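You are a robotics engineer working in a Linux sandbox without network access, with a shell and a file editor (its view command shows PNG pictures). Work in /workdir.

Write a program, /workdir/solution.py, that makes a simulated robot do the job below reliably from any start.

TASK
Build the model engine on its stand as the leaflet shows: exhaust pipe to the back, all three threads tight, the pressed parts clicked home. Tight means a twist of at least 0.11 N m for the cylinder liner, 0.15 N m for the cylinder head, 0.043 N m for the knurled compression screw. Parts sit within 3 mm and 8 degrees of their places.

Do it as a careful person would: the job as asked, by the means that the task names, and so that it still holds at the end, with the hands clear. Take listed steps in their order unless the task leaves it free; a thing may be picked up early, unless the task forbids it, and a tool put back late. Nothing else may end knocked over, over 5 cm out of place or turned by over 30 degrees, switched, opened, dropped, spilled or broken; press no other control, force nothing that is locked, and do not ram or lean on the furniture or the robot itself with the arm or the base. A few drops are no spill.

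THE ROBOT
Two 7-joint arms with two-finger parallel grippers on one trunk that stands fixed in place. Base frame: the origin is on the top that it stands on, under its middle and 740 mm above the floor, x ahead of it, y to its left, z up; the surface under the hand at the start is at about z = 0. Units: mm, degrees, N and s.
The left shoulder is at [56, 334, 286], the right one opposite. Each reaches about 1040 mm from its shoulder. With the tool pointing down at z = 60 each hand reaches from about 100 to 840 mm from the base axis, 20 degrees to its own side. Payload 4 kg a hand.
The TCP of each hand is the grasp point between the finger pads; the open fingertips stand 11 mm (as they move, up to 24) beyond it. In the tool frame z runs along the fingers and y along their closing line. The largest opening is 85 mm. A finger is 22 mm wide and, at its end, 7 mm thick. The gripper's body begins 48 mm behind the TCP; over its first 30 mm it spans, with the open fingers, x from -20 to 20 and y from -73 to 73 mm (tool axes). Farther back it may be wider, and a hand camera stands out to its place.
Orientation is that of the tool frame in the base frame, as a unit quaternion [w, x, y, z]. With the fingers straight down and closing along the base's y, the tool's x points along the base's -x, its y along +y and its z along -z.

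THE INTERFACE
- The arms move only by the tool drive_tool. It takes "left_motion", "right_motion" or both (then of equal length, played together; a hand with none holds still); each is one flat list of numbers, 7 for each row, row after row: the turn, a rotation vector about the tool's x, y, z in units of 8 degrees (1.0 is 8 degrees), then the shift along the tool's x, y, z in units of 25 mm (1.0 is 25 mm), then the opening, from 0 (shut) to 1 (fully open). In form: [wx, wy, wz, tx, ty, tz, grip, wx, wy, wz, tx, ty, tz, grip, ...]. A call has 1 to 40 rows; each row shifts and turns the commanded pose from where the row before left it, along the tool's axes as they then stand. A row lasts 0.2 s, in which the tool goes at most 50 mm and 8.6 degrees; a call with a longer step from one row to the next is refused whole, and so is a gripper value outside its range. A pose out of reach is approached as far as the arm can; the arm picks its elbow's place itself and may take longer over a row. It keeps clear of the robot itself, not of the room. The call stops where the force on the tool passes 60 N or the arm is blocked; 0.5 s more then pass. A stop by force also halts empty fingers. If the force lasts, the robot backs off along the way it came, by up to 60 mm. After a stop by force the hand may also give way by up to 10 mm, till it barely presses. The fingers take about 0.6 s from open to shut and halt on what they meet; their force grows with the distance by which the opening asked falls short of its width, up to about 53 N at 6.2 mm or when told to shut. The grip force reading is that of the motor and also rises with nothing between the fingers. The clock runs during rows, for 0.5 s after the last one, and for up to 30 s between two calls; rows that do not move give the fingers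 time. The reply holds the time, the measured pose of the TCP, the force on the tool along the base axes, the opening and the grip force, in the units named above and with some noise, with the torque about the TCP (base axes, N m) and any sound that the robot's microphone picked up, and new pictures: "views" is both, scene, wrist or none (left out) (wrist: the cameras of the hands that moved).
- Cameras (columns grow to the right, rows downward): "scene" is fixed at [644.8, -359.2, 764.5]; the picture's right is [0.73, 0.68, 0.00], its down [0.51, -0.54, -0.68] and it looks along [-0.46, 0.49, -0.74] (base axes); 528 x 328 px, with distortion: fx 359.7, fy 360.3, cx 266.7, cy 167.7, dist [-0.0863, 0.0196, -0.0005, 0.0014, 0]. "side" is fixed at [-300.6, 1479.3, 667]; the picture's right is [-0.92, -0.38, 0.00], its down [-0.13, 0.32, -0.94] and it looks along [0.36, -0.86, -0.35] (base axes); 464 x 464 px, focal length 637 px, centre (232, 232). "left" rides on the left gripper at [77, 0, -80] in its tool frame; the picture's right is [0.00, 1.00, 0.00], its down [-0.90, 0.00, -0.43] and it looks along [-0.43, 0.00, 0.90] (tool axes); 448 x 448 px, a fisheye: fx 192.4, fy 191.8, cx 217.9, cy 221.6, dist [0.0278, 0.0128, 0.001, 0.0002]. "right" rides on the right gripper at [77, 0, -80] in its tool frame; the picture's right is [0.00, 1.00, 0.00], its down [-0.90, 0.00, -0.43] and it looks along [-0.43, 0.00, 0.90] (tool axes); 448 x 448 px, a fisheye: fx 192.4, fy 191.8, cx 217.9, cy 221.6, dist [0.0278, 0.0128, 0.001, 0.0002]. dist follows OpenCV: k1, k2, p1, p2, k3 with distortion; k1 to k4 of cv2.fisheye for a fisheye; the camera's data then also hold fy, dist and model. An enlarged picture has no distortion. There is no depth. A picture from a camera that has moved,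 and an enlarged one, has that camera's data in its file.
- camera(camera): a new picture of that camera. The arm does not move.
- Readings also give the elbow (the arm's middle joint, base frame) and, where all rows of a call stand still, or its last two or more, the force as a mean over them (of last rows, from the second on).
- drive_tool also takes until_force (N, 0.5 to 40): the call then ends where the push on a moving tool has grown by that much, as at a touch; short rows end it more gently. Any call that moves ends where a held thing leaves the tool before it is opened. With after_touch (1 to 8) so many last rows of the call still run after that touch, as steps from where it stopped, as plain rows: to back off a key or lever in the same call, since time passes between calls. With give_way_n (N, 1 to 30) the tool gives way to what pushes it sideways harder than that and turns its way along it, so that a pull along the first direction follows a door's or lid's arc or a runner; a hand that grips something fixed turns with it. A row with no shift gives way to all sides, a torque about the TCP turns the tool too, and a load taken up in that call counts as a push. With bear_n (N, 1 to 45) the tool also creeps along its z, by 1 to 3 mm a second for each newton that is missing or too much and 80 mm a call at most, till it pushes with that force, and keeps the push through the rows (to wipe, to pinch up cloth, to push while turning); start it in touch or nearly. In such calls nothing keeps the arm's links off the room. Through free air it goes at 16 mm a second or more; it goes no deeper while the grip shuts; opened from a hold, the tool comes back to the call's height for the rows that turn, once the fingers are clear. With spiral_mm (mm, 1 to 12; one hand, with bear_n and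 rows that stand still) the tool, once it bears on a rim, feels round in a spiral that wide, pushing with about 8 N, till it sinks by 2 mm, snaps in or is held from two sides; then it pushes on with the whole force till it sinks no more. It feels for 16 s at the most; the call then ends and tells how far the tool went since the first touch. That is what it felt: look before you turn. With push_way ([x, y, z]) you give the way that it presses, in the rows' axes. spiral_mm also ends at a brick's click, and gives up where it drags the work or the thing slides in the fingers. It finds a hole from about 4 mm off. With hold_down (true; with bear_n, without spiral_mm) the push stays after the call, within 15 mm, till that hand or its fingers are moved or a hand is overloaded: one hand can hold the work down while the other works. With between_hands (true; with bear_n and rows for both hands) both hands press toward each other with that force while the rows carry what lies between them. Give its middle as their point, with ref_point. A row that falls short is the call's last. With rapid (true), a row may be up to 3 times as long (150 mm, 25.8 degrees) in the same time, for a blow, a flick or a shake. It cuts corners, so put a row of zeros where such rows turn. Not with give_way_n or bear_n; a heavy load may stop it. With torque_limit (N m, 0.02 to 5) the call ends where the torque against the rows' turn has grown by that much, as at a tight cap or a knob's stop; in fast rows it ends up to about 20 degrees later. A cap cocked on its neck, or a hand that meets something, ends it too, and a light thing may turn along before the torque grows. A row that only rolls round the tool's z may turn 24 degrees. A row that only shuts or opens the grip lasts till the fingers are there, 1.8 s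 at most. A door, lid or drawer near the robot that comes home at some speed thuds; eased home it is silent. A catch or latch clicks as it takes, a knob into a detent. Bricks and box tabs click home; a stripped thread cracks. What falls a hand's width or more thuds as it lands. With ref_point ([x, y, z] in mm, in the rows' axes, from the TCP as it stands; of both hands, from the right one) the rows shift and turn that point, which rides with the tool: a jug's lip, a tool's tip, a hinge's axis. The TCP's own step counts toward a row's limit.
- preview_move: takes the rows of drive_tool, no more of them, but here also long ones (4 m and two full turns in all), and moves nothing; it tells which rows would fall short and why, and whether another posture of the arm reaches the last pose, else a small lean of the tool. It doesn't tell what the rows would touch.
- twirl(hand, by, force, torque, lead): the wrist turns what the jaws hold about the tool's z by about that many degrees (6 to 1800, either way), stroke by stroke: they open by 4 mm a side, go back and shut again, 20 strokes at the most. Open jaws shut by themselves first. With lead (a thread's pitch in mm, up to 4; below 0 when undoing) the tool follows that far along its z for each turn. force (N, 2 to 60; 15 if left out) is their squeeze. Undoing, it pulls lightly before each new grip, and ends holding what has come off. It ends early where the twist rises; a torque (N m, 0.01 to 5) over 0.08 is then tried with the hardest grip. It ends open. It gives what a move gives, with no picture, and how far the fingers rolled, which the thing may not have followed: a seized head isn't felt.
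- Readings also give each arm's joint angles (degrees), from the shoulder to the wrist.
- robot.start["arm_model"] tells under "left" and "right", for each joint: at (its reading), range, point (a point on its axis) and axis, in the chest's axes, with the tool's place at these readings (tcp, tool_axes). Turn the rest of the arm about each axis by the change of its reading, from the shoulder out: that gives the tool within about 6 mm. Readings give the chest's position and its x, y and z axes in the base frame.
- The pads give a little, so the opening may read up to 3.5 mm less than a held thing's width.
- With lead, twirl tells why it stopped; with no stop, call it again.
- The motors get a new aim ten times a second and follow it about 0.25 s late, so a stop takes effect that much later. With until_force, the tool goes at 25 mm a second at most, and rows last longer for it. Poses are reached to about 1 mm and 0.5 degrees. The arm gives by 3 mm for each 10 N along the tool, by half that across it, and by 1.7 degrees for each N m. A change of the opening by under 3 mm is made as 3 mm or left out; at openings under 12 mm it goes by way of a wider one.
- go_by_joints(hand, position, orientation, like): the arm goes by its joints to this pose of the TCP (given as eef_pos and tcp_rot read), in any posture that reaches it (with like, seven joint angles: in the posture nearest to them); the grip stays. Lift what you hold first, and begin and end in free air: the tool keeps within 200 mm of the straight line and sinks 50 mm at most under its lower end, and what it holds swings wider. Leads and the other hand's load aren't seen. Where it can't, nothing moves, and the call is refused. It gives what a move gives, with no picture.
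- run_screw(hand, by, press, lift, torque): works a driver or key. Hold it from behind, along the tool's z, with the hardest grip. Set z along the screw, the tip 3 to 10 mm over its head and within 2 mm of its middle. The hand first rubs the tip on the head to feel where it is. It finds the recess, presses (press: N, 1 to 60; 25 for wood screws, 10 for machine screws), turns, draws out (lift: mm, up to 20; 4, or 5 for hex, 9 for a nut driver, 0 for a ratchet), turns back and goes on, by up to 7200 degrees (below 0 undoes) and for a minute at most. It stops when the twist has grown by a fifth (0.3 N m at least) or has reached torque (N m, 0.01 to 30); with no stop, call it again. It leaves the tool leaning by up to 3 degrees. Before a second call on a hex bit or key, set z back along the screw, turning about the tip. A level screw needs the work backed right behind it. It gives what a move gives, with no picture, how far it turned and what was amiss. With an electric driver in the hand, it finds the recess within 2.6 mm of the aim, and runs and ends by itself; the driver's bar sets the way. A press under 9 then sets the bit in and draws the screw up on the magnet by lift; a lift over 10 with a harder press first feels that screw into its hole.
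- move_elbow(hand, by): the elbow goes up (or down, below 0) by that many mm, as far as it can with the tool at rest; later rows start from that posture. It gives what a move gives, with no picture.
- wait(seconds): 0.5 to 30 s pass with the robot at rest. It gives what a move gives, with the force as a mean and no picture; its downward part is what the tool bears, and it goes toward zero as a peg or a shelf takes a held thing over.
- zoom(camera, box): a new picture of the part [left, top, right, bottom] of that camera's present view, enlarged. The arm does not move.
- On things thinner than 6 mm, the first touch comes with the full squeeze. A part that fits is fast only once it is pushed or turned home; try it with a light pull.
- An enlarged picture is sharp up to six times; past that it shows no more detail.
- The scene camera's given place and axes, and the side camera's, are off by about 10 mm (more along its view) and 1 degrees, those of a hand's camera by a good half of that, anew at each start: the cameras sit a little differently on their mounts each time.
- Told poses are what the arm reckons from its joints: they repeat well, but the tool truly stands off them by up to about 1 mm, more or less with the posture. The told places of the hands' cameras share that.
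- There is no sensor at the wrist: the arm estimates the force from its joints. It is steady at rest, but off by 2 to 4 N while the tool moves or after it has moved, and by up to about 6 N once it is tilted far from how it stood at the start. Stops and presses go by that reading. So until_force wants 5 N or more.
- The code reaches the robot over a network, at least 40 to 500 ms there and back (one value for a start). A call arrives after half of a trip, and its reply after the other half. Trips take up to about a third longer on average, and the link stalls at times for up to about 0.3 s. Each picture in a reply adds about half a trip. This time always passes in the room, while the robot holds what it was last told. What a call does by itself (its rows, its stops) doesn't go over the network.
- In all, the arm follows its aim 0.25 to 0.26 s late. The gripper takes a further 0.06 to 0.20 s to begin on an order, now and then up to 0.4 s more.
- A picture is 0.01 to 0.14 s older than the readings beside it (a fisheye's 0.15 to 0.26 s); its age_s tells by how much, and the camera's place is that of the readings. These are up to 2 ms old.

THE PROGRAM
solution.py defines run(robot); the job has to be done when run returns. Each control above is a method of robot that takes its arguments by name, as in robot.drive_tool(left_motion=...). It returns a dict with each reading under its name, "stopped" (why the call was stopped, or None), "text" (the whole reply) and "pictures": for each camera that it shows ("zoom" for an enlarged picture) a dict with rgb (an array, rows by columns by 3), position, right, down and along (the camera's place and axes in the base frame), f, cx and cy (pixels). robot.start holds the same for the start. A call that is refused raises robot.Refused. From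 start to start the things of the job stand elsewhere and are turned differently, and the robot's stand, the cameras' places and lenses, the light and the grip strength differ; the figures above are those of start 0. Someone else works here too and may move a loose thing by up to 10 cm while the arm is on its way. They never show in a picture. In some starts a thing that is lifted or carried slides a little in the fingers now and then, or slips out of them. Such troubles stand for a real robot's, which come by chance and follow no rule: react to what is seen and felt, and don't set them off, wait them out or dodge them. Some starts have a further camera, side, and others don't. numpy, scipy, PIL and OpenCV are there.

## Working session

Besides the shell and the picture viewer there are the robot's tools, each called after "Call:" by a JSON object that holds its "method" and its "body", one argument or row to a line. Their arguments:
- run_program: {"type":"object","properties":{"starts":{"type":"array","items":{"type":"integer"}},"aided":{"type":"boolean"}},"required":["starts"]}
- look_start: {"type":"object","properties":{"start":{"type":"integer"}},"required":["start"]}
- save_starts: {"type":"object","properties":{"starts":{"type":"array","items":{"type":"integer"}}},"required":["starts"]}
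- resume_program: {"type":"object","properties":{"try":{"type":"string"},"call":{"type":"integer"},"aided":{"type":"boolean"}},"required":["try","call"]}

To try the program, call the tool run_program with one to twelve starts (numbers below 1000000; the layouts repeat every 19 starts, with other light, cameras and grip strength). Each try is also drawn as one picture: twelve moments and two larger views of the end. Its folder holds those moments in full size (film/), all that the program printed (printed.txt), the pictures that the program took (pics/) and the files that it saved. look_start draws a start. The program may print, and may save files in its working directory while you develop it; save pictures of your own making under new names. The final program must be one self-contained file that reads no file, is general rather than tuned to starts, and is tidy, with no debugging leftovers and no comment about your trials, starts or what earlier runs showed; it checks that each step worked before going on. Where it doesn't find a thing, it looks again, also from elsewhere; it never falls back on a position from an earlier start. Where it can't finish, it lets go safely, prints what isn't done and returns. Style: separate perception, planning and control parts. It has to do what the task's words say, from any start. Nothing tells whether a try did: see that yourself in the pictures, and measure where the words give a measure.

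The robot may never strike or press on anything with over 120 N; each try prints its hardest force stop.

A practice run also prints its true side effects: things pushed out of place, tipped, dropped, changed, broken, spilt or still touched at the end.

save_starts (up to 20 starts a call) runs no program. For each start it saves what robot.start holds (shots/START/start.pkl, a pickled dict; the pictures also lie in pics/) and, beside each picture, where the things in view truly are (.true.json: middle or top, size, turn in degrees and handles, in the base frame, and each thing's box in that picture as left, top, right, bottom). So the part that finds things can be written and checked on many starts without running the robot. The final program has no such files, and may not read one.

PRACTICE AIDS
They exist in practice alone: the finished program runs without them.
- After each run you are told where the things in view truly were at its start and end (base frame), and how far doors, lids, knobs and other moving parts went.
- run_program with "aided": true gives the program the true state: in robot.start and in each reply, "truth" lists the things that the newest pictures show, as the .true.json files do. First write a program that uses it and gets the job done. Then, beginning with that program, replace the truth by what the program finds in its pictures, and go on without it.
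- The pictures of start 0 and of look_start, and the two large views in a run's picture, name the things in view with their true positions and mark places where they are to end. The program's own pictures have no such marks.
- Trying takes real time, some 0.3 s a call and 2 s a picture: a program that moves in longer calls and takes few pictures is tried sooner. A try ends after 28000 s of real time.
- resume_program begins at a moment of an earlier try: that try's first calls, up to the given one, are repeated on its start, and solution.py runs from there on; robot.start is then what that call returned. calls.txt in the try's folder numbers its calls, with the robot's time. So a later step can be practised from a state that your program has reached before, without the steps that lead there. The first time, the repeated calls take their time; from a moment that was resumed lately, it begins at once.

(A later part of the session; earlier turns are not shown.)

Call:
{"method": "run_program", "body": {
  "starts": [129,136,137,139,141,143,144,146,147,148,150,135],
  "aided": true
}}

```text
start 129: the program ran to its end; ended at 2736 s after 1166 calls; force stops 6, the hardest at 64 N; side effects: none; picture: runs/029_start129/film.png
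truly, at the start (base frame, mm): exhaust ring middle [265.0, 337.0, 21.0], turned -55.0 degrees; finned jacket middle [371.0, 129.0, 26.0], turned -53.0 degrees; fuel tank middle [396.0, -75.0, 45.0], turned 159.0 degrees; cylinder liner middle [214.0, 219.0, 31.0], turned -144.0 degrees; contra piston middle [370.0, 330.0, 23.0], turned -90.0 degrees; cylinder head middle [149.0, -94.0, 12.0], turned -120.0 degrees; knurled compression screw middle [375.0, -220.0, 29.0], turned -90.0 degrees; intake venturi middle [395.0, 270.0, 23.0], turned 149.0 degrees; air filter middle [366.0, 20.0, 27.0], turned 15.0 degrees; tank cap middle [234.0, -289.0, 11.0], turned 31.0 degrees; model engine leaflet middle [594.0, 125.0, 133.0], turned -86.0 degrees; engine board middle [315.0, 60.0, 15.0], turned -90.0 degrees; engine crankcase middle [275.0, 60.0, 59.0], turned -90.0 degrees; club t-shirt middle [444.0, -415.0, 35.0], its own corners (two of the hem, then the upper outer ends) [[363.0, -411.0, 2.0], [439.0, -392.0, 1.0], [460.0, -513.0, 1.0], [383.0, -342.0, 3.0]], the middle of its top edge [535.0, -468.0, 2.0], 17% lying open
truly, at the end (base frame, mm): exhaust ring middle [258.0, 70.0, 93.0], turned -122.0 degrees; finned jacket middle [247.0, 77.0, 110.0], turned -115.0 degrees; fuel tank middle [396.0, -76.0, 45.0], turned 159.0 degrees; cylinder liner middle [248.0, 77.0, 103.0], turned 123.0 degrees; contra piston middle [248.0, 77.0, 129.0], turned 109.0 degrees; cylinder head middle [248.0, 77.0, 133.0], turned 165.0 degrees; knurled compression screw middle [248.0, 77.0, 150.0], turned -108.0 degrees; intake venturi middle [319.0, 56.0, 23.0], turned -113.0 degrees; air filter middle [391.0, 94.0, 27.0], turned 8.0 degrees; tank cap middle [234.0, -289.0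, 11.0], turned 31.0 degrees
Looking again: the air filter is not on its seat.
Looking again: the air filter is not on its seat.
Looking again: the air filter is not on its seat.
Looking again: the air filter is not on its seat.
Looking again: the air filter is not on its seat.
Traceback (most recent call last):
  File "solution.py", line 2416, in main
    try: job.build()
         ~~~~~~~~~^^
  File "solution.py", line 2252, in build
    self.assemble()
    ~~~~~~~~~~~~~^^
  File "solution.py", line 2270, in assemble
    self.install(step)
    ~~~~~~~~~~~~^^^^^^
  File "solution.py", line 2294, in install
    raise NoWay("the %s would not go on" % step.part.name)
<run_path>.NoWay: the air filter would not go on
Not done: air filter, fuel tank, tank cap.
No click was heard from the air filter.

start 136: the program ran to its end; ended at 1734 s after 695 calls; force stops 0; side effects: none; picture: runs/029_start136/film.png
truly, at the start (base frame, mm): exhaust ring middle [265.0, 287.0, 21.0], turned -55.0 degrees; finned jacket middle [337.0, 206.0, 26.0], turned -77.0 degrees; fuel tank middle [383.0, -63.0, 45.0], turned 1.0 degrees; cylinder liner middle [152.0, 173.0, 16.0], turned 154.0 degrees; contra piston middle [370.0, 280.0, 23.0], turned -90.0 degrees; cylinder head middle [247.0, -175.0, 27.0], turned -64.0 degrees; knurled compression screw middle [375.0, -270.0, 29.0], turned -90.0 degrees; intake venturi middle [423.0, 223.0, 23.0], turned 154.0 degrees; air filter middle [404.0, 136.0, 27.0], turned 10.0 degrees; tank cap middle [285.0, -308.0, 22.0], turned 99.0 degrees; model engine leaflet middle [608.0, 69.0, 133.0], turned -91.0 degrees; engine crankcase middle [275.0, 10.0, 59.0], turned -90.0 degrees; engine board middle [315.0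, 10.0, 15.0], turned -90.0 degrees; club t-shirt middle [444.0, -465.0, 35.0], its own corners (two of the hem, then the upper outer ends) [[363.0, -461.0, 2.0], [439.0, -442.0, 1.0], [460.0, -563.0, 1.0], [383.0, -392.0, 3.0]], the middle of its top edge [535.0, -518.0, 2.0], 17% lying open
truly, at the end (base frame, mm): exhaust ring middle [287.0, 14.0, 93.0], turned -90.0 degrees; finned jacket middle [275.0, 15.0, 110.0], turned -16.0 degrees; fuel tank middle [276.0, -60.0, 57.0], turned 61.0 degrees; cylinder liner middle [275.0, 15.0, 103.0], turned 26.0 degrees; contra piston middle [275.0, 15.0, 129.0], turned -134.0 degrees; cylinder head middle [275.0, 15.0, 133.0], turned -64.0 degrees; knurled compression screw middle [275.0, 15.0, 150.0], turned -104.0 degrees; intake venturi middle [275.0, 63.0, 80.0], turned 57.0 degrees; air filter middle [275.0, 63.0, 99.0], turned 71.0 degrees; tank cap middle [276.0, -60.0, 85.0], turned 112.0 degrees
Looking again: the cylinder liner is no longer where it was seen.
The engine is built.

start 137: the program ran to its end; ended at 2712 s after 963 calls; force stops 0; side effects: none; picture: runs/029_start137/film.png
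truly, at the start (base frame, mm): exhaust ring middle [265.0, 237.0, 21.0], turned -55.0 degrees; finned jacket middle [431.0, 181.0, 26.0], turned 95.0 degrees; fuel tank middle [391.0, -248.0, 45.0], turned -86.0 degrees; cylinder liner middle [129.0, 8.0, 16.0], turned -149.0 degrees; contra piston middle [370.0, 230.0, 23.0], turned -90.0 degrees; cylinder head middle [328.0, -359.0, 27.0], turned 171.0 degrees; knurled compression screw middle [375.0, -320.0, 29.0], turned -90.0 degrees; intake venturi middle [429.0, -175.0, 23.0], turned 141.0 degrees; air filter middle [396.0, -89.0, 27.0], turned -17.0 degrees; tank cap middle [236.0, -287.0, 22.0], turned 78.0 degrees; model engine leaflet middle [597.0, -51.0, 133.0], turned -86.0 degrees; engine crankcase middle [275.0, -40.0, 59.0], turned -90.0 degrees; engine board middle [315.0, -40.0, 15.0], turned -90.0 degrees; club t-shirt middle [444.0, -515.0, 35.0], its own corners (two of the hem, then the upper outer ends) [[363.0, -511.0, 2.0], [439.0, -492.0, 1.0], [460.0, -613.0, 1.0], [383.0, -442.0, 3.0]], the middle of its top edge [535.0, -568.0, 2.0], 17% lying open
truly, at the end (base frame, mm): exhaust ring middle [287.0, -36.0, 93.0], turned -93.0 degrees; finned jacket middle [274.0, -35.0, 110.0], turned 64.0 degrees; fuel tank middle [275.0, -111.0, 57.0], turned 63.0 degrees; cylinder liner middle [274.0, -35.0, 103.0], turned 78.0 degrees; contra piston middle [274.0, -35.0, 129.0], turned 179.0 degrees; cylinder head middle [274.0, -35.0, 133.0], turned -63.0 degrees; knurled compression screw middle [274.0, -35.0, 150.0], turned 12.0 degrees; intake venturi middle [274.0, 13.0, 80.0], turned 147.0 degrees; air filter middle [274.0, 13.0, 99.0], turned 111.0 degrees; tank cap middle [275.0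, -111.0, 85.0], turned 77.0 degrees
Looking again: the cylinder liner slipped out of the fingers.
Looking again: there is no way to take hold of the cylinder liner.
Looking again: the contra piston slipped out of the fingers.
Looking again: the venturi slipped out of the fingers.
Looking again: the venturi slipped out of the fingers.
Looking again: the venturi slipped out of the fingers.
The engine is built.

start 139: the program ran to its end; ended at 1551 s after 649 calls; force stops 0; side effects: none; picture: runs/029_start139/film.png
truly, at the start (base frame, mm): exhaust ring middle [265.0, 337.0, 21.0], turned -55.0 degrees; finned jacket middle [397.0, 73.0, 26.0], turned -114.0 degrees; fuel tank middle [378.0, -9.0, 45.0], turned 125.0 degrees; cylinder liner middle [180.0, 42.0, 24.0], turned -169.0 degrees; contra piston middle [370.0, 330.0, 23.0], turned -90.0 degrees; cylinder head middle [170.0, -220.0, 12.0], turned 49.0 degrees; knurled compression screw middle [375.0, -220.0, 29.0], turned -90.0 degrees; intake venturi middle [404.0, 172.0, 23.0], turned 37.0 degrees; air filter middle [412.0, 250.0, 27.0], turned 41.0 degrees; tank cap middle [321.0, -214.0, 22.0], turned 97.0 degrees; engine crankcase middle [275.0, 60.0, 59.0], turned -90.0 degrees; model engine leaflet middle [572.0, 30.0, 133.0], turned -94.0 degrees; engine board middle [315.0, 60.0, 15.0], turned -90.0 degrees
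truly, at the end (base frame, mm): exhaust ring middle [288.0, 64.0, 93.0], turned -93.0 degrees; finned jacket middle [276.0, 65.0, 110.0], turned -175.0 degrees; fuel tank middle [276.0, -9.0, 57.0], turned 170.0 degrees; cylinder liner middle [275.0, 65.0, 103.0], turned -39.0 degrees; contra piston middle [275.0, 65.0, 129.0], turned -166.0 degrees; cylinder head middle [275.0, 65.0, 133.0], turned 30.0 degrees; knurled compression screw middle [275.0, 65.0, 150.0], turned 0.0 degrees; intake venturi middle [276.0, 113.0, 80.0], turned -75.0 degrees; air filter middle [276.0, 113.0, 99.0], turned -94.0 degrees; tank cap middle [276.0, -9.0, 85.0], turned 170.0 degrees
The engine is built.

start 141: the program ran to its end; ended at 1557 s after 618 calls; force stops 0; side effects: none; picture: runs/029_start141/film.png
truly, at the start (base frame, mm): exhaust ring middle [265.0, 287.0, 21.0], turned -55.0 degrees; finned jacket middle [388.0, -56.0, 26.0], turned 90.0 degrees; fuel tank middle [364.0, -179.0, 45.0], turned -112.0 degrees; cylinder liner middle [275.0, 164.0, 31.0], turned 82.0 degrees; contra piston middle [370.0, 280.0, 23.0], turned -90.0 degrees; cylinder head middle [217.0, -336.0, 20.0], turned -49.0 degrees; knurled compression screw middle [375.0, -270.0, 29.0], turned -90.0 degrees; intake venturi middle [426.0, -192.0, 23.0], turned 174.0 degrees; air filter middle [416.0, 207.0, 27.0], turned -105.0 degrees; tank cap middle [229.0, -251.0, 22.0], turned -109.0 degrees; model engine leaflet middle [577.0, 122.0, 133.0], turned -97.0 degrees; engine crankcase middle [275.0, 10.0, 59.0], turned -90.0 degrees; engine board middle [315.0, 10.0, 15.0], turned -90.0 degrees; club t-shirt middle [444.0, -465.0, 35.0], its own corners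 (two of the hem, then the upper outer ends) [[363.0, -461.0, 2.0], [439.0, -442.0, 1.0], [460.0, -563.0, 1.0], [383.0, -392.0, 3.0]], the middle of its top edge [535.0, -518.0, 2.0], 17% lying open
truly, at the end (base frame, mm): exhaust ring middle [288.0, 14.0, 93.0], turned -91.0 degrees; finned jacket middle [275.0, 14.0, 110.0], turned 130.0 degrees; fuel tank middle [364.0, -179.0, 45.0], turned -112.0 degrees; cylinder liner middle [275.0, 14.0, 103.0], turned -60.0 degrees; contra piston middle [275.0, 14.0, 129.0], turned 124.0 degrees; cylinder head middle [275.0, 14.0, 133.0], turned -64.0 degrees; knurled compression screw middle [275.0, 14.0, 150.0], turned 13.0 degrees; intake venturi middle [426.0, -192.0, 23.0], turned 174.0 degrees; air filter middle [416.0, 207.0, 27.0], turned -105.0 degrees; tank cap middle [229.0, -251.0, 22.0], turned -109.0 degrees
Looking again: the fingers did not close on the finned jacket.
Looking again: there is no way to take hold of the venturi.
Looking again: there is no way to take hold of the venturi.
Looking again: there is no way to take hold of the venturi.
Looking again: there is no way to take hold of the venturi.
Traceback (most recent call last):
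  File "solution.py", line 2416, in main
    try: job.build()
         ~~~~~~~~~^^
  File "solution.py", line 2252, in build
    self.assemble()
    ~~~~~~~~~~~~~^^
  File "solution.py", line 2270, in assemble
    self.install(step)
    ~~~~~~~~~~~~^^^^^^
  File "solution.py", line 2294, in install
    raise NoWay("the %s would not go on" % step.part.name)
<run_path>.NoWay: the venturi would not go on
Not done: venturi, air filter, fuel tank, tank cap.

start 143: the program ran to its end; ended at 1954 s after 701 calls; force stops 0; side effects: none; picture: runs/029_start143/film.png
truly, at the start (base frame, mm): exhaust ring middle [265.0, 287.0, 21.0], turned -55.0 degrees; finned jacket middle [388.0, 98.0, 26.0], turned -88.0 degrees; fuel tank middle [334.0, -188.0, 45.0], turned -179.0 degrees; cylinder liner middle [162.0, -1.0, 16.0], turned -162.0 degrees; contra piston middle [370.0, 280.0, 23.0], turned -90.0 degrees; cylinder head middle [201.0, -333.0, 20.0], turned -147.0 degrees; knurled compression screw middle [375.0, -270.0, 29.0], turned -90.0 degrees; intake venturi middle [429.0, 165.0, 23.0], turned 82.0 degrees; air filter middle [402.0, 197.0, 27.0], turned -173.0 degrees; tank cap middle [289.0, -291.0, 22.0], turned 21.0 degrees; model engine leaflet middle [580.0, -29.0, 133.0], turned -93.0 degrees; engine crankcase middle [275.0, 10.0, 59.0], turned -90.0 degrees; engine board middle [315.0, 10.0, 15.0], turned -90.0 degrees
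truly, at the end (base frame, mm): exhaust ring middle [288.0, 14.0, 93.0], turned -90.0 degrees; finned jacket middle [275.0, 14.0, 110.0], turned -134.0 degrees; fuel tank middle [276.0, -60.0, 57.0], turned -135.0 degrees; cylinder liner middle [275.0, 15.0, 103.0], turned 120.0 degrees; contra piston middle [275.0, 15.0, 129.0], turned -135.0 degrees; cylinder head middle [275.0, 15.0, 133.0], turned -159.0 degrees; knurled compression screw middle [275.0, 15.0, 150.0], turned -24.0 degrees; intake venturi middle [275.0, 63.0, 80.0], turned 138.0 degrees; air filter middle [275.0, 63.0, 99.0], turned 111.0 degrees; tank cap middle [276.0, -60.0, 85.0], turned -24.0 degrees
The engine is built.

start 144: the program ran to its end; ended at 1754 s after 710 calls; force stops 0; side effects: none; picture: runs/029_start144/film.png
truly, at the start (base frame, mm): exhaust ring middle [265.0, 287.0, 21.0], turned -55.0 degrees; finned jacket middle [372.0, 108.0, 26.0], turned -171.0 degrees; fuel tank middle [378.0, -40.0, 45.0], turned -167.0 degrees; cylinder liner middle [158.0, 114.0, 16.0], turned 164.0 degrees; contra piston middle [370.0, 280.0, 23.0], turned -90.0 degrees; cylinder head middle [291.0, -251.0, 27.0], turned 145.0 degrees; knurled compression screw middle [375.0, -270.0, 29.0], turned -90.0 degrees; intake venturi middle [348.0, -107.0, 23.0], turned 75.0 degrees; air filter middle [412.0, 225.0, 27.0], turned 88.0 degrees; tank cap middle [197.0, -305.0, 22.0], turned 142.0 degrees; engine crankcase middle [275.0, 10.0, 59.0], turned -90.0 degrees; model engine leaflet middle [568.0, 48.0, 133.0], turned -94.0 degrees; engine board middle [315.0, 10.0, 15.0], turned -90.0 degrees
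truly, at the end (base frame, mm): exhaust ring middle [287.0, 14.0, 93.0], turned -89.0 degrees; finned jacket middle [275.0, 14.0, 110.0], turned 160.0 degrees; fuel tank middle [275.0, -60.0, 57.0], turned -136.0 degrees; cylinder liner middle [275.0, 15.0, 103.0], turned -14.0 degrees; contra piston middle [275.0, 15.0, 129.0], turned 136.0 degrees; cylinder head middle [275.0, 15.0, 133.0], turned 114.0 degrees; knurled compression screw middle [275.0, 15.0, 150.0], turned -61.0 degrees; intake venturi middle [275.0, 63.0, 80.0], turned -10.0 degrees; air filter middle [275.0, 63.0, 99.0], turned -47.0 degrees; tank cap middle [275.0, -60.0, 85.0], turned 21.0 degrees
The engine is built.

start 146: the program ran to its end; ended at 1912 s after 741 calls; force stops 0; side effects: none; picture: runs/029_start146/film.png
truly, at the start (base frame, mm): exhaust ring middle [265.0, 287.0, 21.0], turned -55.0 degrees; finned jacket middle [427.0, 142.0, 26.0], turned -95.0 degrees; fuel tank middle [364.0, -194.0, 45.0], turned 29.0 degrees; cylinder liner middle [149.0, 183.0, 16.0], turned -123.0 degrees; contra piston middle [370.0, 280.0, 23.0], turned -90.0 degrees; cylinder head middle [168.0, -214.0, 12.0], turned 154.0 degrees; knurled compression screw middle [375.0, -270.0, 29.0], turned -90.0 degrees; intake venturi middle [397.0, -129.0, 23.0], turned -175.0 degrees; air filter middle [358.0, 166.0, 27.0], turned 62.0 degrees; tank cap middle [303.0, -337.0, 7.0], turned 138.0 degrees; model engine leaflet middle [594.0, 47.0, 133.0], turned -90.0 degrees; engine crankcase middle [275.0, 10.0, 59.0], turned -90.0 degrees; engine board middle [315.0, 10.0, 15.0], turned -90.0 degrees; club t-shirt middle [444.0, -465.0, 35.0], its own corners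 (two of the hem, then the upper outer ends) [[363.0, -461.0, 2.0], [439.0, -442.0, 1.0], [460.0, -563.0, 1.0], [383.0, -392.0, 3.0]], the middle of its top edge [535.0, -518.0, 2.0], 17% lying open
truly, at the end (base frame, mm): exhaust ring middle [287.0, 15.0, 93.0], turned -88.0 degrees; finned jacket middle [275.0, 15.0, 110.0], turned -126.0 degrees; fuel tank middle [276.0, -60.0, 57.0], turned 30.0 degrees; cylinder liner middle [275.0, 15.0, 103.0], turned 106.0 degrees; contra piston middle [275.0, 15.0, 129.0], turned -74.0 degrees; cylinder head middle [275.0, 15.0, 133.0], turned 120.0 degrees; knurled compression screw middle [275.0, 15.0, 150.0], turned -78.0 degrees; intake venturi middle [274.0, 63.0, 80.0], turned 70.0 degrees; air filter middle [274.0, 63.0, 99.0], turned 95.0 degrees; tank cap middle [276.0, -60.0, 85.0], turned 137.0 degrees
Not done: fuel tank.

start 147: the program ran to its end; ended at 2287 s after 801 calls; force stops 2, the hardest at 60 N; side effects: none; picture: runs/029_start147/film.png
truly, at the start (base frame, mm): exhaust ring middle [265.0, 287.0, 21.0], turned -55.0 degrees; finned jacket middle [425.0, 96.0, 26.0], turned -80.0 degrees; fuel tank middle [374.0, 32.0, 45.0], turned 78.0 degrees; cylinder liner middle [149.0, 190.0, 16.0], turned 171.0 degrees; contra piston middle [370.0, 280.0, 23.0], turned -90.0 degrees; cylinder head middle [168.0, -281.0, 12.0], turned 6.0 degrees; knurled compression screw middle [375.0, -270.0, 29.0], turned -90.0 degrees; intake venturi middle [344.0, -85.0, 23.0], turned 163.0 degrees; air filter middle [479.0, 20.0, 12.0], turned 137.0 degrees; tank cap middle [295.0, -194.0, 22.0], turned 78.0 degrees; engine crankcase middle [275.0, 10.0, 59.0], turned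 -90.0 degrees; model engine leaflet middle [587.0, 7.0, 133.0], turned -92.0 degrees; engine board middle [315.0, 10.0, 15.0], turned -90.0 degrees
truly, at the end (base frame, mm): exhaust ring middle [288.0, 15.0, 93.0], turned -91.0 degrees; finned jacket middle [275.0, 14.0, 110.0], turned -50.0 degrees; fuel tank middle [374.0, 32.0, 45.0], turned 78.0 degrees; cylinder liner middle [275.0, 15.0, 103.0], turned -164.0 degrees; contra piston middle [275.0, 15.0, 129.0], turned -90.0 degrees; cylinder head middle [275.0, 15.0, 133.0], turned 120.0 degrees; knurled compression screw middle [275.0, 15.0, 150.0], turned 16.0 degrees; intake venturi middle [275.0, 63.0, 80.0], turned 123.0 degrees; air filter middle [479.0, 20.0, 12.0], turned 137.0 degrees; tank cap middle [295.0, -194.0, 22.0], turned 78.0 degrees
Looking again: the right arm was stopped: stopped (right hand): the arm was blocked (forearm on something outside); the commanded pose is now the measured one.
Looking again: the right arm was stopped: stopped (right hand): the force on the tool passed its limit at 60 N (the readings are from after the stop); the commanded pose is now the measured one.
Looking again: the right arm was stopped: stopped (right hand): the arm was blocked; the commanded pose is now the measured one.
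Looking again: the right arm was stopped: stopped (right hand): the force on the tool passed its limit at 60 N (the readings are from after the stop); the commanded pose is now the measured one.
Traceback (most recent call last):
  File "solution.py", line 2416, in main
    try: job.build()
         ~~~~~~~~~^^
  File "solution.py", line 2252, in build
    self.assemble()
    ~~~~~~~~~~~~~^^
  File "solution.py", line 2270, in assemble
    self.install(step)
    ~~~~~~~~~~~~^^^^^^
  File "solution.py", line 2294, in install
    raise NoWay("the %s would not go on" % step.part.name)
<run_path>.NoWay: the air filter would not go on
Not done: air filter, fuel tank, tank cap.

start 148: the program ran to its end; ended at 1843 s after 720 calls; force stops 0; side effects: none; picture: runs/029_start148/film.png
truly, at the start (base frame, mm): exhaust ring middle [265.0, 337.0, 21.0], turned -55.0 degrees; finned jacket middle [371.0, 129.0, 26.0], turned -53.0 degrees; fuel tank middle [396.0, -75.0, 45.0], turned 159.0 degrees; cylinder liner middle [214.0, 219.0, 31.0], turned -144.0 degrees; contra piston middle [370.0, 330.0, 23.0], turned -90.0 degrees; cylinder head middle [149.0, -94.0, 12.0], turned -120.0 degrees; knurled compression screw middle [375.0, -220.0, 29.0], turned -90.0 degrees; intake venturi middle [395.0, 270.0, 23.0], turned 149.0 degrees; air filter middle [366.0, 20.0, 27.0], turned 15.0 degrees; tank cap middle [234.0, -289.0, 11.0], turned 31.0 degrees; engine crankcase middle [275.0, 60.0, 59.0], turned -90.0 degrees; engine board middle [315.0, 60.0, 15.0], turned -90.0 degrees; model engine leaflet middle [594.0, 125.0, 133.0], turned -86.0 degrees; spares box leaflet middle [914.0, 620.0, 273.0], turned -90.0 degrees
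truly, at the end (base frame, mm): exhaust ring middle [288.0, 66.0, 93.0], turned -87.0 degrees; finned jacket middle [275.0, 65.0, 110.0], turned -82.0 degrees; fuel tank middle [276.0, -9.0, 57.0], turned -51.0 degrees; cylinder liner middle [275.0, 65.0, 103.0], turned -123.0 degrees; contra piston middle [275.0, 65.0, 129.0], turned -119.0 degrees; cylinder head middle [275.0, 65.0, 133.0], turned -142.0 degrees; knurled compression screw middle [275.0, 65.0, 150.0], turned 16.0 degrees; intake venturi middle [276.0, 113.0, 80.0], turned 1.0 degrees; air filter middle [276.0, 113.0, 99.0], turned 0.0 degrees; tank cap middle [276.0, -9.0, 85.0], turned 54.0 degrees
The engine is built.

start 150: the program ran to its end; ended at 682 s after 265 calls; force stops 0; side effects: none; picture: runs/029_start150/film.png
truly, at the start (base frame, mm): exhaust ring middle [265.0, 187.0, 21.0], turned -55.0 degrees; finned jacket middle [421.0, 84.0, 26.0], turned -15.0 degrees; fuel tank middle [339.0, -313.0, 45.0], turned -35.0 degrees; cylinder liner middle [287.0, 79.0, 31.0], turned -72.0 degrees; contra piston middle [370.0, 180.0, 23.0], turned -90.0 degrees; cylinder head middle [232.0, -333.0, 27.0], turned -151.0 degrees; knurled compression screw middle [375.0, -370.0, 29.0], turned -90.0 degrees; intake venturi middle [367.0, 65.0, 23.0], turned 137.0 degrees; air filter middle [386.0, -226.0, 27.0], turned -161.0 degrees; tank cap middle [177.0, -299.0, 7.0], turned 90.0 degrees; model engine leaflet middle [609.0, -52.0, 133.0], turned -90.0 degrees; club t-shirt middle [444.0, -565.0, 35.0], its own corners (two of the hem, then the upper outer ends) [[363.0, -561.0, 2.0], [439.0, -542.0, 1.0], [460.0, -663.0, 1.0], [383.0, -492.0, 3.0]],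 the middle of its top edge [535.0, -618.0, 2.0], 17% lying open; engine crankcase middle [275.0, -90.0, 59.0], turned -90.0 degrees; engine board middle [315.0, -90.0, 15.0], turned -90.0 degrees
truly, at the end (base frame, mm): exhaust ring middle [266.0, 188.0, 21.0], turned -55.0 degrees; finned jacket middle [421.0, 84.0, 26.0], turned -15.0 degrees; fuel tank middle [339.0, -313.0, 45.0], turned -35.0 degrees; cylinder liner middle [263.0, 147.0, 31.0], turned -87.0 degrees; contra piston middle [370.0, 180.0, 23.0], turned -90.0 degrees; cylinder head middle [232.0, -333.0, 27.0], turned -151.0 degrees; knurled compression screw middle [375.0, -370.0, 29.0], turned -90.0 degrees; intake venturi middle [367.0, 65.0, 23.0], turned 137.0 degrees; air filter middle [386.0, -226.0, 27.0], turned -161.0 degrees; tank cap middle [177.0, -299.0, 7.0], turned 90.0 degrees
Looking again: the cylinder liner slipped out of the fingers.
Looking again: there is no way to take hold of the cylinder liner.
Looking again: there is no way to take hold of the cylinder liner.
Looking again: there is no way to take hold of the cylinder liner.
Looking again: there is no way to take hold of the cylinder liner.
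Traceback (most recent call last):
  File "solution.py", line 2416, in main
    try: job.build()
         ~~~~~~~~~^^
  File "solution.py", line 2252, in build
    self.assemble()
    ~~~~~~~~~~~~~^^
  File "solution.py", line 2270, in assemble
    self.install(step)
    ~~~~~~~~~~~~^^^^^^
  File "solution.py", line 2294, in install
    raise NoWay("the %s would not go on" % step.part.name)
<run_path>.NoWay: the cylinder liner would not go on
Not done: cylinder liner, exhaust ring, finned jacket, contra piston, cylinder head, compression screw, venturi, air filter, fuel tank, tank cap.

start 135: the program ran to its end; ended at 3229 s after 1093 calls; force stops 1, the hardest at 67 N; side effects: none; picture: runs/029_start135/film.png
truly, at the start (base frame, mm): exhaust ring middle [215.0, 287.0, 21.0], turned -55.0 degrees; finned jacket middle [274.0, 164.0, 26.0], turned 142.0 degrees; fuel tank middle [268.0, -157.0, 45.0], turned 66.0 degrees; cylinder liner middle [88.0, 184.0, 16.0], turned -147.0 degrees; contra piston middle [320.0, 280.0, 23.0], turned -90.0 degrees; cylinder head middle [132.0, -275.0, 21.0], turned -103.0 degrees; knurled compression screw middle [325.0, -270.0, 29.0], turned -90.0 degrees; intake venturi middle [372.0, -6.0, 23.0], turned -169.0 degrees; air filter middle [352.0, 147.0, 27.0], turned 124.0 degrees; tank cap middle [256.0, -333.0, 12.0], turned -47.0 degrees; model engine leaflet middle [511.0, -52.0, 133.0], turned -89.0 degrees; engine crankcase middle [225.0, 10.0, 59.0], turned -90.0 degrees; engine board middle [265.0, 10.0, 15.0], turned -90.0 degrees
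truly, at the end (base frame, mm): exhaust ring middle [206.0, 90.0, 93.0], turned -39.0 degrees; finned jacket middle [198.0, 79.0, 110.0], turned 163.0 degrees; fuel tank middle [268.0, -157.0, 45.0], turned 66.0 degrees; cylinder liner middle [198.0, 80.0, 103.0], turned 173.0 degrees; contra piston middle [198.0, 80.0, 129.0], turned -84.0 degrees; cylinder head middle [198.0, 80.0, 133.0], turned 3.0 degrees; knurled compression screw middle [198.0, 80.0, 151.0], turned 2.0 degrees; intake venturi middle [387.0, 520.0, 8.0], turned 53.0 degrees; air filter middle [129.0, 13.0, 12.0], turned -136.0 degrees; tank cap middle [256.0, -334.0, 7.0], turned -51.0 degrees
Looking again: the cylinder liner slipped out of the fingers.
Looking again: the exhaust ring slipped out of the fingers.
Looking again: the fingers met something on the way to the cylinder head.
Looking again: the venturi slipped out of the fingers.
Looking again: the air filter is not on its seat.
Looking again: the air filter slipped out of the fingers.
Looking again: the air filter is not on its seat.
Looking again: the left arm was stopped: stopped (left hand): the force on the tool passed its limit at 67 N (the readings are from after the stop); the commanded pose is now the measured one.
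Looking again: there is no way to take hold of the air filter.
Looking again: there is no way to take hold of the air filter.
Traceback (most recent call last):
  File "solution.py", line 2416, in main
    try: job.build()
         ~~~~~~~~~^^
  File "solution.py", line 2252, in build
    self.assemble()
    ~~~~~~~~~~~~~^^
  File "solution.py", line 2270, in assemble
    self.install(step)
    ~~~~~~~~~~~~^^^^^^
  File "solution.py", line 2294, in install
    raise NoWay("the %s would not go on" % step.part.name)
<run_path>.NoWay: the air filter would not go on
Not done: air filter, fuel tank, tank cap.
```

```bash
cd /workdir/dev; sed -n '/CP venturi/,$p' ../runs/029_start129/trace.txt | cut -c1-175 | head -75
```

```text
CP venturi 476
[483] measured venturi left 3 [394.49 270.5   23.56] tilt 90.2 fit 0.71 true [395.0, 270.0, 23.0] t90 y149.0
[487] hover left lean 45 [ 0.26  1.86 -0.02] fit 0.78
[494] gripped [-1.02  0.23  0.85] [0.11 0.   0.11] [394.2  271.06  23.3 ] true [395.0, 270.0, 23.0] t90 y149.0
[495] set down at [389.56 225.65  27.95] 0.16
[497] in hand [ 0.12 -0.04 -0.03] [ 0.01 -0.14  0.01] fit 0.83 [389.5  225.41 107.2 ] true [391.0, 224.0, 107.0] t1 y46.0
[501] set down [ 0.01 -0.04  0.52]
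[510] measured venturi left 3 [390.17 225.53  27.95] tilt 0.0 fit 0.66 true [391.0, 225.0, 28.0] t0 y46.0
[513] hover left lean 0.0 [ 0.47 -0.45  0.02] fit 0.81
[517] gripped [-1.59  0.51 -0.04] [0.04 0.18 0.  ] [391.58 223.88  27.94] true [391.0, 225.0, 28.0] t0 y46.0
[520] in hand [ 0.34 -0.11  0.15] [-0.17  0.13 -0.  ] fit 0.78 [276.2  113.08 159.51] true [275.0, 113.0, 160.0] t0 y17.0
[521] follow stand [-1.27  1.42  0.  ] fit 0.43
[527] touch [-0.53 -0.44  6.66]
[528] bear [ 0.37 -1.14  1.16] rest 1.6
[533] follow venturi [ 0.1  -0.3   0.02] fit 0.81
[539] press touch [ 0.5 -0.3 -1.1]
[540] press 15 [ 1.2 -0.6 -1.7] 0
   > 541 drive_tool heard: snap
[541] press 22 [ 1.2 -0.5 -2.5] 1
[548] review left 3 [275.93  56.19  15.  ] 0.8 0.4
[548] inspect venturi [ 1.6   0.21 -0.83] tilt 1.8 yaw -28.9 fit 0.43 true [276.0, 113.0, 80.0] t0 y18.0
CP filter 548
[554] measured air filter left 3 [366.8   20.31  27.  ] tilt 0.0 fit 0.60 true [366.0, 20.0, 27.0] t0 y15.0
[558] hover left lean 0.0 [-0.47  0.01  0.05] fit 0.80
[563] gripped [-0.73  0.52  0.01] [ 0.01  0.07 -0.  ] [365.84  20.83  26.84] true [367.0, 20.0, 27.0] t0 y15.0
[568] in hand [0.15 0.07 0.18] [-0.   -0.03  0.  ] fit 0.70 [275.14 114.1  175.29] true [276.0, 113.0, 176.0] t0 y1.0
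[569] follow venturi [ 1.18 -0.37  0.01] fit 0.80
[575] touch [0.02 0.23 5.89]
[576] bear [-0.18 -0.17  4.59] rest 1.0
   > 577 drive_tool the left tool went since the first touch: [-1.7, 0.6, -4.1] | heard: pop | stopped in row 4 (left hand): it sank and bears again, or is held from two sides
[577] spiral [-2.38  0.73 -3.71] stopped in row 4 (left hand): it sank and bears again, or is held from two sides; the commanded pose is now the measured one
[582] follow air filter [-1.79  3.81  0.01] fit 0.13
[582] LOST Lost('the air filter is not on its seat') 
[588] measured air filter left 3 [278.48 116.84  79.03] tilt 3.4 fit 0.16 true [252.0, 142.0, 39.0] t90 y-163.0
[594] review left 3 [279.24  57.05  15.  ] 1.02 0.06
[604] review left 3 [240.86  70.59  15.  ] -41.37 0.39
[610] measured air filter left 3 [275.56 113.63  91.67] tilt 2.2 fit 0.23 true [252.0, 142.0, 39.0] t90 y-163.0
[649] measured air filter left 3 [251.48 142.26  40.45] tilt 89.0 fit 0.74 true [252.0, 142.0, 39.0] t90 y-163.0
[655] hover right lean -110 [-0.93 -0.82 -0.04] fit 0.69
[662] gripped [ 1.52 -1.09 -0.5 ] [0.31 0.09 0.86] [248.68 142.21  40.4 ] true [250.0, 141.0, 39.0] t90 y-162.0
[663] set down at [389.82 195.65  27.  ] 90.0
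[666] in hand [-0.07  0.01  0.14] [0.02 0.04 0.06] fit 0.52 [389.9  194.78 107.35] true [388.0, 196.0, 106.0] t91 y48.0
[670] set down [0.75 0.16 1.34]
[681] measured air filter left 3 [388.1  196.93  27.7 ] tilt 90.7 fit 0.76 true [388.0, 197.0, 27.0] t90 y50.0
[687] hover right lean -45 [-0.21 -1.25 -0.01] fit 0.84
[693] gripped [ 0.55 -1.17  0.59] [ 0.49 -0.06 -0.49] [389.4  196.53  27.68] true [388.0, 197.0, 27.0] t90 y50.0
[694] set down at [389.82 195.65  27.  ] 0.69
[697] in hand [0.05 0.08 0.09] [ 0.02 -0.12 -0.02] fit 0.67 [389.84 194.75 107.77] true [391.0, 196.0, 108.0] t1 y-56.0
[700] set down [ 0.01 -0.47  0.27]
[711] measured air filter left 3 [390.55 197.2   28.25] tilt 0.1 fit 0.71 true [391.0, 197.0, 27.0] t0 y-56.0
[714] hover left lean 0.0 [0.5  0.56 0.  ] fit 0.89
[721] gripped [-0.93  0.73  0.03] [-0.1  -0.03  0.  ] [391.09 196.09  28.28] true [391.0, 196.0, 27.0] t0 y-56.0
[724] in hand [-0.08 -0.01  0.02] [-0.09  0.02  0.  ] fit 0.61 [278.86 113.98 175.83] true [278.0, 114.0, 175.0] t0 y-37.0
[725] follow venturi [ 4.68  5.07 -0.01] fit 0.56
[730] touch [ 0.09  0.17 -1.17]
[731] bear [  0.19   0.27 -10.77] rest 1.0
[736] follow air filter [1.53 7.67 0.  ] fit 0.37
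[742] press touch [ 0.  -0.4 -6.3]
[743] press 15 [ -0.1   0.2 -16.6] -1
[744] press 22 [ -0.1   0.2 -16.6] -1
[745] press 30 [ -0.1   0.2 -16.7] -1
[746] press 38 [  0.    0.2 -16.7] -1
[747] press 45 [  0.1   0.1 -16.8] -1
   > 748 drive_tool stops so far: 1, the hardest at 63 N | stopped in row 5 (left hand): the force on the tool passed its limit at 63 N (the readings are from after the stop);
[748] last push [  0.5  -0.4 -16.6] -1 stopped in row 5 (left hand): the force on the tool passed its limit at 63 N (the readings are from after the stop); the commanded pose 
[757] measured air filter left 3 [284.27 118.46  98.47] tilt 106.7 fit 0.30 true [244.0, 168.0, 28.0] t87 y-139.0
[763] review left 3 [241.39  71.61  15.  ] -41.74 0.41
[769] measured air filter left 3 [286.83 110.42 104.87] tilt 76.1 fit 0.21 true [244.0, 168.0, 28.0] t87 y-139.0
[782] measured air filter right 3 [243.08 166.02  28.22] tilt 86.0 fit 0.53 true [244.0, 168.0, 28.0] t87 y-139.0
[785] hover right lean -110 [-0.25  1.51 -0.02] fit 0.75
[792] gripped [ 0.44  0.05 -0.13] [0.14 0.19 0.38] [243.18 167.86  28.69] true [244.0, 167.0, 27.0] t88 y-142.0
[793] set down at [389.82 195.65  27.  ] 90.0
[795] in hand [-0.27 -0.01  0.02] [0.02 0.41 0.05] fit 0.44 [390.07 195.09 107.48] true [391.0, 194.0, 106.0] t93 y-159.0
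[798] set down [-0.72  1.15  0.89]
[809] measured air filter left 3 [388.29 195.85  27.77] tilt 89.4 fit 0.73 true [389.0, 195.0, 27.0] t90 y-152.0
```

```bash
cd /workdir/dev; sed -n '/CP venturi/,$p' ../runs/029_start135/trace.txt | cut -c1-175 | head -90
```

```text
CP venturi 689
[696] measured venturi left 3 [371.52  -6.29  22.79] tilt 91.1 fit 0.68 true [372.0, -6.0, 23.0] t90 y-169.0
[702] hover right lean -45 [-0.11 -0.25  0.01] fit 0.86
[709] gripped [1.41 0.09 1.47] [ 0.71 -0.12 -0.71] [372.57  -7.71  22.52] true [373.0, -7.0, 23.0] t90 y-169.0
   > 710 drive_tool stopped in row 7 (right hand): the held thing left the tool; the commanded pose is now the measured one
[710] LOST Lost('the venturi slipped out of the fingers') 
[717] measured venturi right 3 [370.9  -17.98  23.6 ] tilt 89.3 fit 0.74 true [371.0, -17.0, 23.0] t90 y174.0
[723] hover left lean -45 [-0.02  0.06 -0.01] fit 0.79
[729] gripped [0.33 0.36 0.37] [ 0.26 -0.05 -0.26] [370.69 -17.32  23.36] true [371.0, -17.0, 23.0] t90 y175.0
[730] set down at [339.   -22.    27.95] 0.37
[732] in hand [ 0.11 -0.12  0.2 ] [-0.04  0.    0.04] fit 0.78 [338.6  -21.47 107.55] true [339.0, -21.0, 108.0] t1 y95.0
[734] set down [ 0.1  -0.56 -0.5 ]
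[742] measured venturi left 3 [339.   -22.61  27.94] tilt 0.0 fit 0.69 true [340.0, -22.0, 28.0] t0 y94.0
[745] hover left lean 0.0 [0.64 0.4  0.  ] fit 0.86
[750] gripped [-0.06  0.14  0.01] [-0.01 -0.04  0.  ] [339.84 -21.98  28.35] true [340.0, -22.0, 28.0] t0 y94.0
[756] in hand [-0.22  0.23 -1.82] [ 0.17 -0.53  0.  ] fit 0.81 [223.54  63.34 160.7 ] true [224.0, 64.0, 160.0] t0 y-11.0
[757] follow stand [-0.32 -0.54  0.  ] fit 0.73
[761] touch [ 0.64 -0.06  6.65]
[762] bear [ 0.64 -0.26  6.65] rest 1.6
   > 763 drive_tool the left tool went since the first touch: [0.5, 0.3, -6.3] | heard: snap | stopped in row 4 (left hand): it sank and bears again, or is held from two sides
[763] spiral [1.04 0.14 0.25] stopped in row 4 (left hand): it sank and bears again, or is held from two sides; the commanded pose is now the measured one
[768] follow venturi [ 1.26 -0.42  0.01] fit 0.78
[774] press touch [-0.3 -0.1 -2.3]
[775] press 15 [-0.2 -0.1 -2.4] 1
[782] review left 3 [224.32   4.51  15.  ] -0.14 0.6
[782] inspect venturi [ 0.31  0.14 -1.21] tilt 0.5 yaw -104.7 fit 0.68 true [225.0, 63.0, 80.0] t0 y-11.0
CP filter 782
[788] measured air filter left 3 [351.63 146.47  27.  ] tilt 0.0 fit 0.59 true [352.0, 147.0, 27.0] t0 y124.0
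[791] hover left lean 0.0 [0.37 0.05 0.01] fit 0.88
[798] gripped [-0.11  0.57  0.04] [-0.03 -0.02 -0.  ] [350.96 146.38  26.74] true [352.0, 147.0, 27.0] t0 y124.0
[801] in hand [0.12 0.12 0.36] [ 0.04 -0.06  0.  ] fit 0.61 [224.87  62.79 175.26] true [225.0, 62.0, 176.0] t0 y79.0
[802] follow venturi [ 0.48 -0.24  0.01] fit 0.77
[808] touch [ 0.19 -0.53  4.96]
[809] bear [ 0.39 -1.63  3.86] rest 1.0
   > 810 drive_tool the left tool went since the first touch: [-1.4, 13.2, -13.2] | heard: pop | stopped in row 4 (left hand): it sank and bears again, or is held from two sid
[810] spiral [ -1.21  13.37 -14.14] stopped in row 4 (left hand): it sank and bears again, or is held from two sides; the commanded pose is now the measured one
[813] in hand [ -0.63  -0.06 -11.09] [  0.28 -26.05  -0.  ] fit 0.33 [224.77  63.68 186.66] true [226.0, 67.0, 191.0] t4 y72.0
[818] in hand [-3.05 -0.12 -3.9 ] [-0.03 28.36  0.14] fit 0.83 [226.47  67.29 178.03] true [227.0, 67.0, 178.0] t31 y56.0
[823] in hand [-0.09  0.05 -0.02] [-0.01  0.18  0.  ] fit 0.82 [224.56  62.69 175.93] true [225.0, 63.0, 176.0] t1 y73.0
[824] follow venturi [ 2.84 -5.38  0.  ] fit 0.72
[830] touch [-0.03  0.31 -0.46]
[831] bear [-0.53  0.61 -8.26] rest 1.0
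[836] follow air filter [-1.37 -6.58 -0.  ] fit 0.23
[836] LOST Lost('the air filter is not on its seat') 
[842] measured air filter left 3 [226.58  61.01  90.91] tilt 96.7 fit 0.17 true [319.0, 70.0, 27.0] t90 y83.0
[848] review left 3 [224.84   4.71  15.  ] -0.07 0.53
[854] measured air filter left 3 [225.31  67.57  67.73] tilt 9.3 fit 0.23 true [319.0, 70.0, 27.0] t90 y83.0
[864] measured air filter left 3 [318.57  70.82  27.42] tilt 90.2 fit 0.74 true [319.0, 70.0, 27.0] t90 y83.0
[867] hover left lean 85 [ 0.46 -0.58 -0.02] fit 0.80
[872] gripped [ 0.11  0.88 -0.01] [-0.07 -0.02 -0.84] [319.35  68.64  27.5 ] true [319.0, 70.0, 27.0] t90 y83.0
[873] set down at [339. 128.  27.] 90.0
[875] in hand [-0.    0.09  0.21] [-0.01  0.05 -0.09] fit 0.65 [338.95 128.22 106.47] true [339.0, 129.0, 106.0] t90 y30.0
[879] set down [-0.37 -0.79  0.36]
[887] measured air filter left 3 [339.32 128.72  26.23] tilt 89.0 fit 0.79 true [340.0, 129.0, 27.0] t90 y30.0
[891] hover left lean -45 [0.44 0.03 0.01] fit 0.86
[898] gripped [ 0.01  0.95 -0.02] [-0.07  0.    0.07] [340.87 129.4   26.35] true [340.0, 129.0, 27.0] t90 y30.0
[899] set down at [339. 128.  27.] 0.1
[902] in hand [-0.22  0.09 -0.11] [ 0.05  0.15 -0.05] fit 0.71 [338.62 128.79 106.63] true [340.0, 129.0, 107.0] t1 y115.0
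   > 903 drive_tool stopped in row 6 (left hand): the held thing left the tool; the commanded pose is now the measured one
[903] LOST Lost('the air filter slipped out of the fingers') 
[910] measured air filter left 3 [339.61 127.35  26.99] tilt 0.0 fit 0.62 true [340.0, 128.0, 27.0] t0 y115.0
[913] hover left lean 0.0 [0.51 0.02 0.02] fit 0.88
[919] gripped [-0.86  0.36  0.01] [-0.    0.05  0.  ] [339.17 127.45  27.24] true [340.0, 127.0, 28.0] t0 y115.0
[922] in hand [-0.1  0.2  0.1] [ 0.01 -0.08 -0.  ] fit 0.63 [224.43  63.44 175.73] true [225.0, 62.0, 177.0] t0 y55.0
[923] follow venturi [-0.4  -7.63 -0.  ] fit 0.72
[929] touch [-0.45  0.44 -0.57]
[930] bear [ -0.55   0.54 -10.27] rest 1.0
[935] follow air filter [-1.31 -4.8   0.  ] fit 0.22
[935] LOST Lost('the air filter is not on its seat') 
[941] review left 3 [224.56   4.63  15.  ] -0.14 0.54
[964] map [264.   10.    7.5] [224.56   4.63  15.  ] True [('tank', 6), (' cap', 2)]
[970] measured air filter right 3 [220.67  62.28  95.32] tilt 63.2 fit 0.15 true [151.0, 19.0, 27.0] t88 y-103.0
[976] review right 3 [224.32   4.29  15.  ] -0.24 0.6
[982] measured air filter right 3 [217.85  62.88 117.77] tilt 72.0 fit 0.18 true [151.0, 19.0, 27.0] t88 y-103.0
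   > 996 go_by_joints stops so far: 1, the hardest at 67 N | stopped (left hand): the force on the tool passed its limit at 67 N (the readings are from after the stop); the co
[996] LOST NoWay('the left arm was stopped: stopped (left hand): the force on the tool passed its limit at 67 N (the readings are from after the stop); the commanded pose is n
[1002] review left 3 [215.28   3.57  15.  ] -0.36 0.07
[1015] review right 3 [198.94  68.75  15.  ] 6.48 0.57
[1040] map [262.    8.    7.5] [198.94  68.75  15.  ] True [('lter', 1), ('tank', 2), (' cap', 2)]
[1051] measured air filter right 3 [128.62  13.01  12.  ] tilt 0.0 fit 0.69 true [129.0, 13.0, 12.0] t0 y-136.0
[1051] LOST NoWay('there is no way to take hold of the air filter') 
[1057] review right 3 [198.89  69.2   15.  ] 6.3 0.54
[1083] map [262.    8.    7.5] [198.89  69.2   15.  ] True [('lter', 1), ('tank', 4), (' cap', 3)]
[1091] measured air filter right 3 [128.59  13.13  12.  ] tilt 0.0 fit 0.84 true [129.0, 13.0, 12.0] t0 y-136.0
[1091] LOST NoWay('there is no way to take hold of the air filter') 
```

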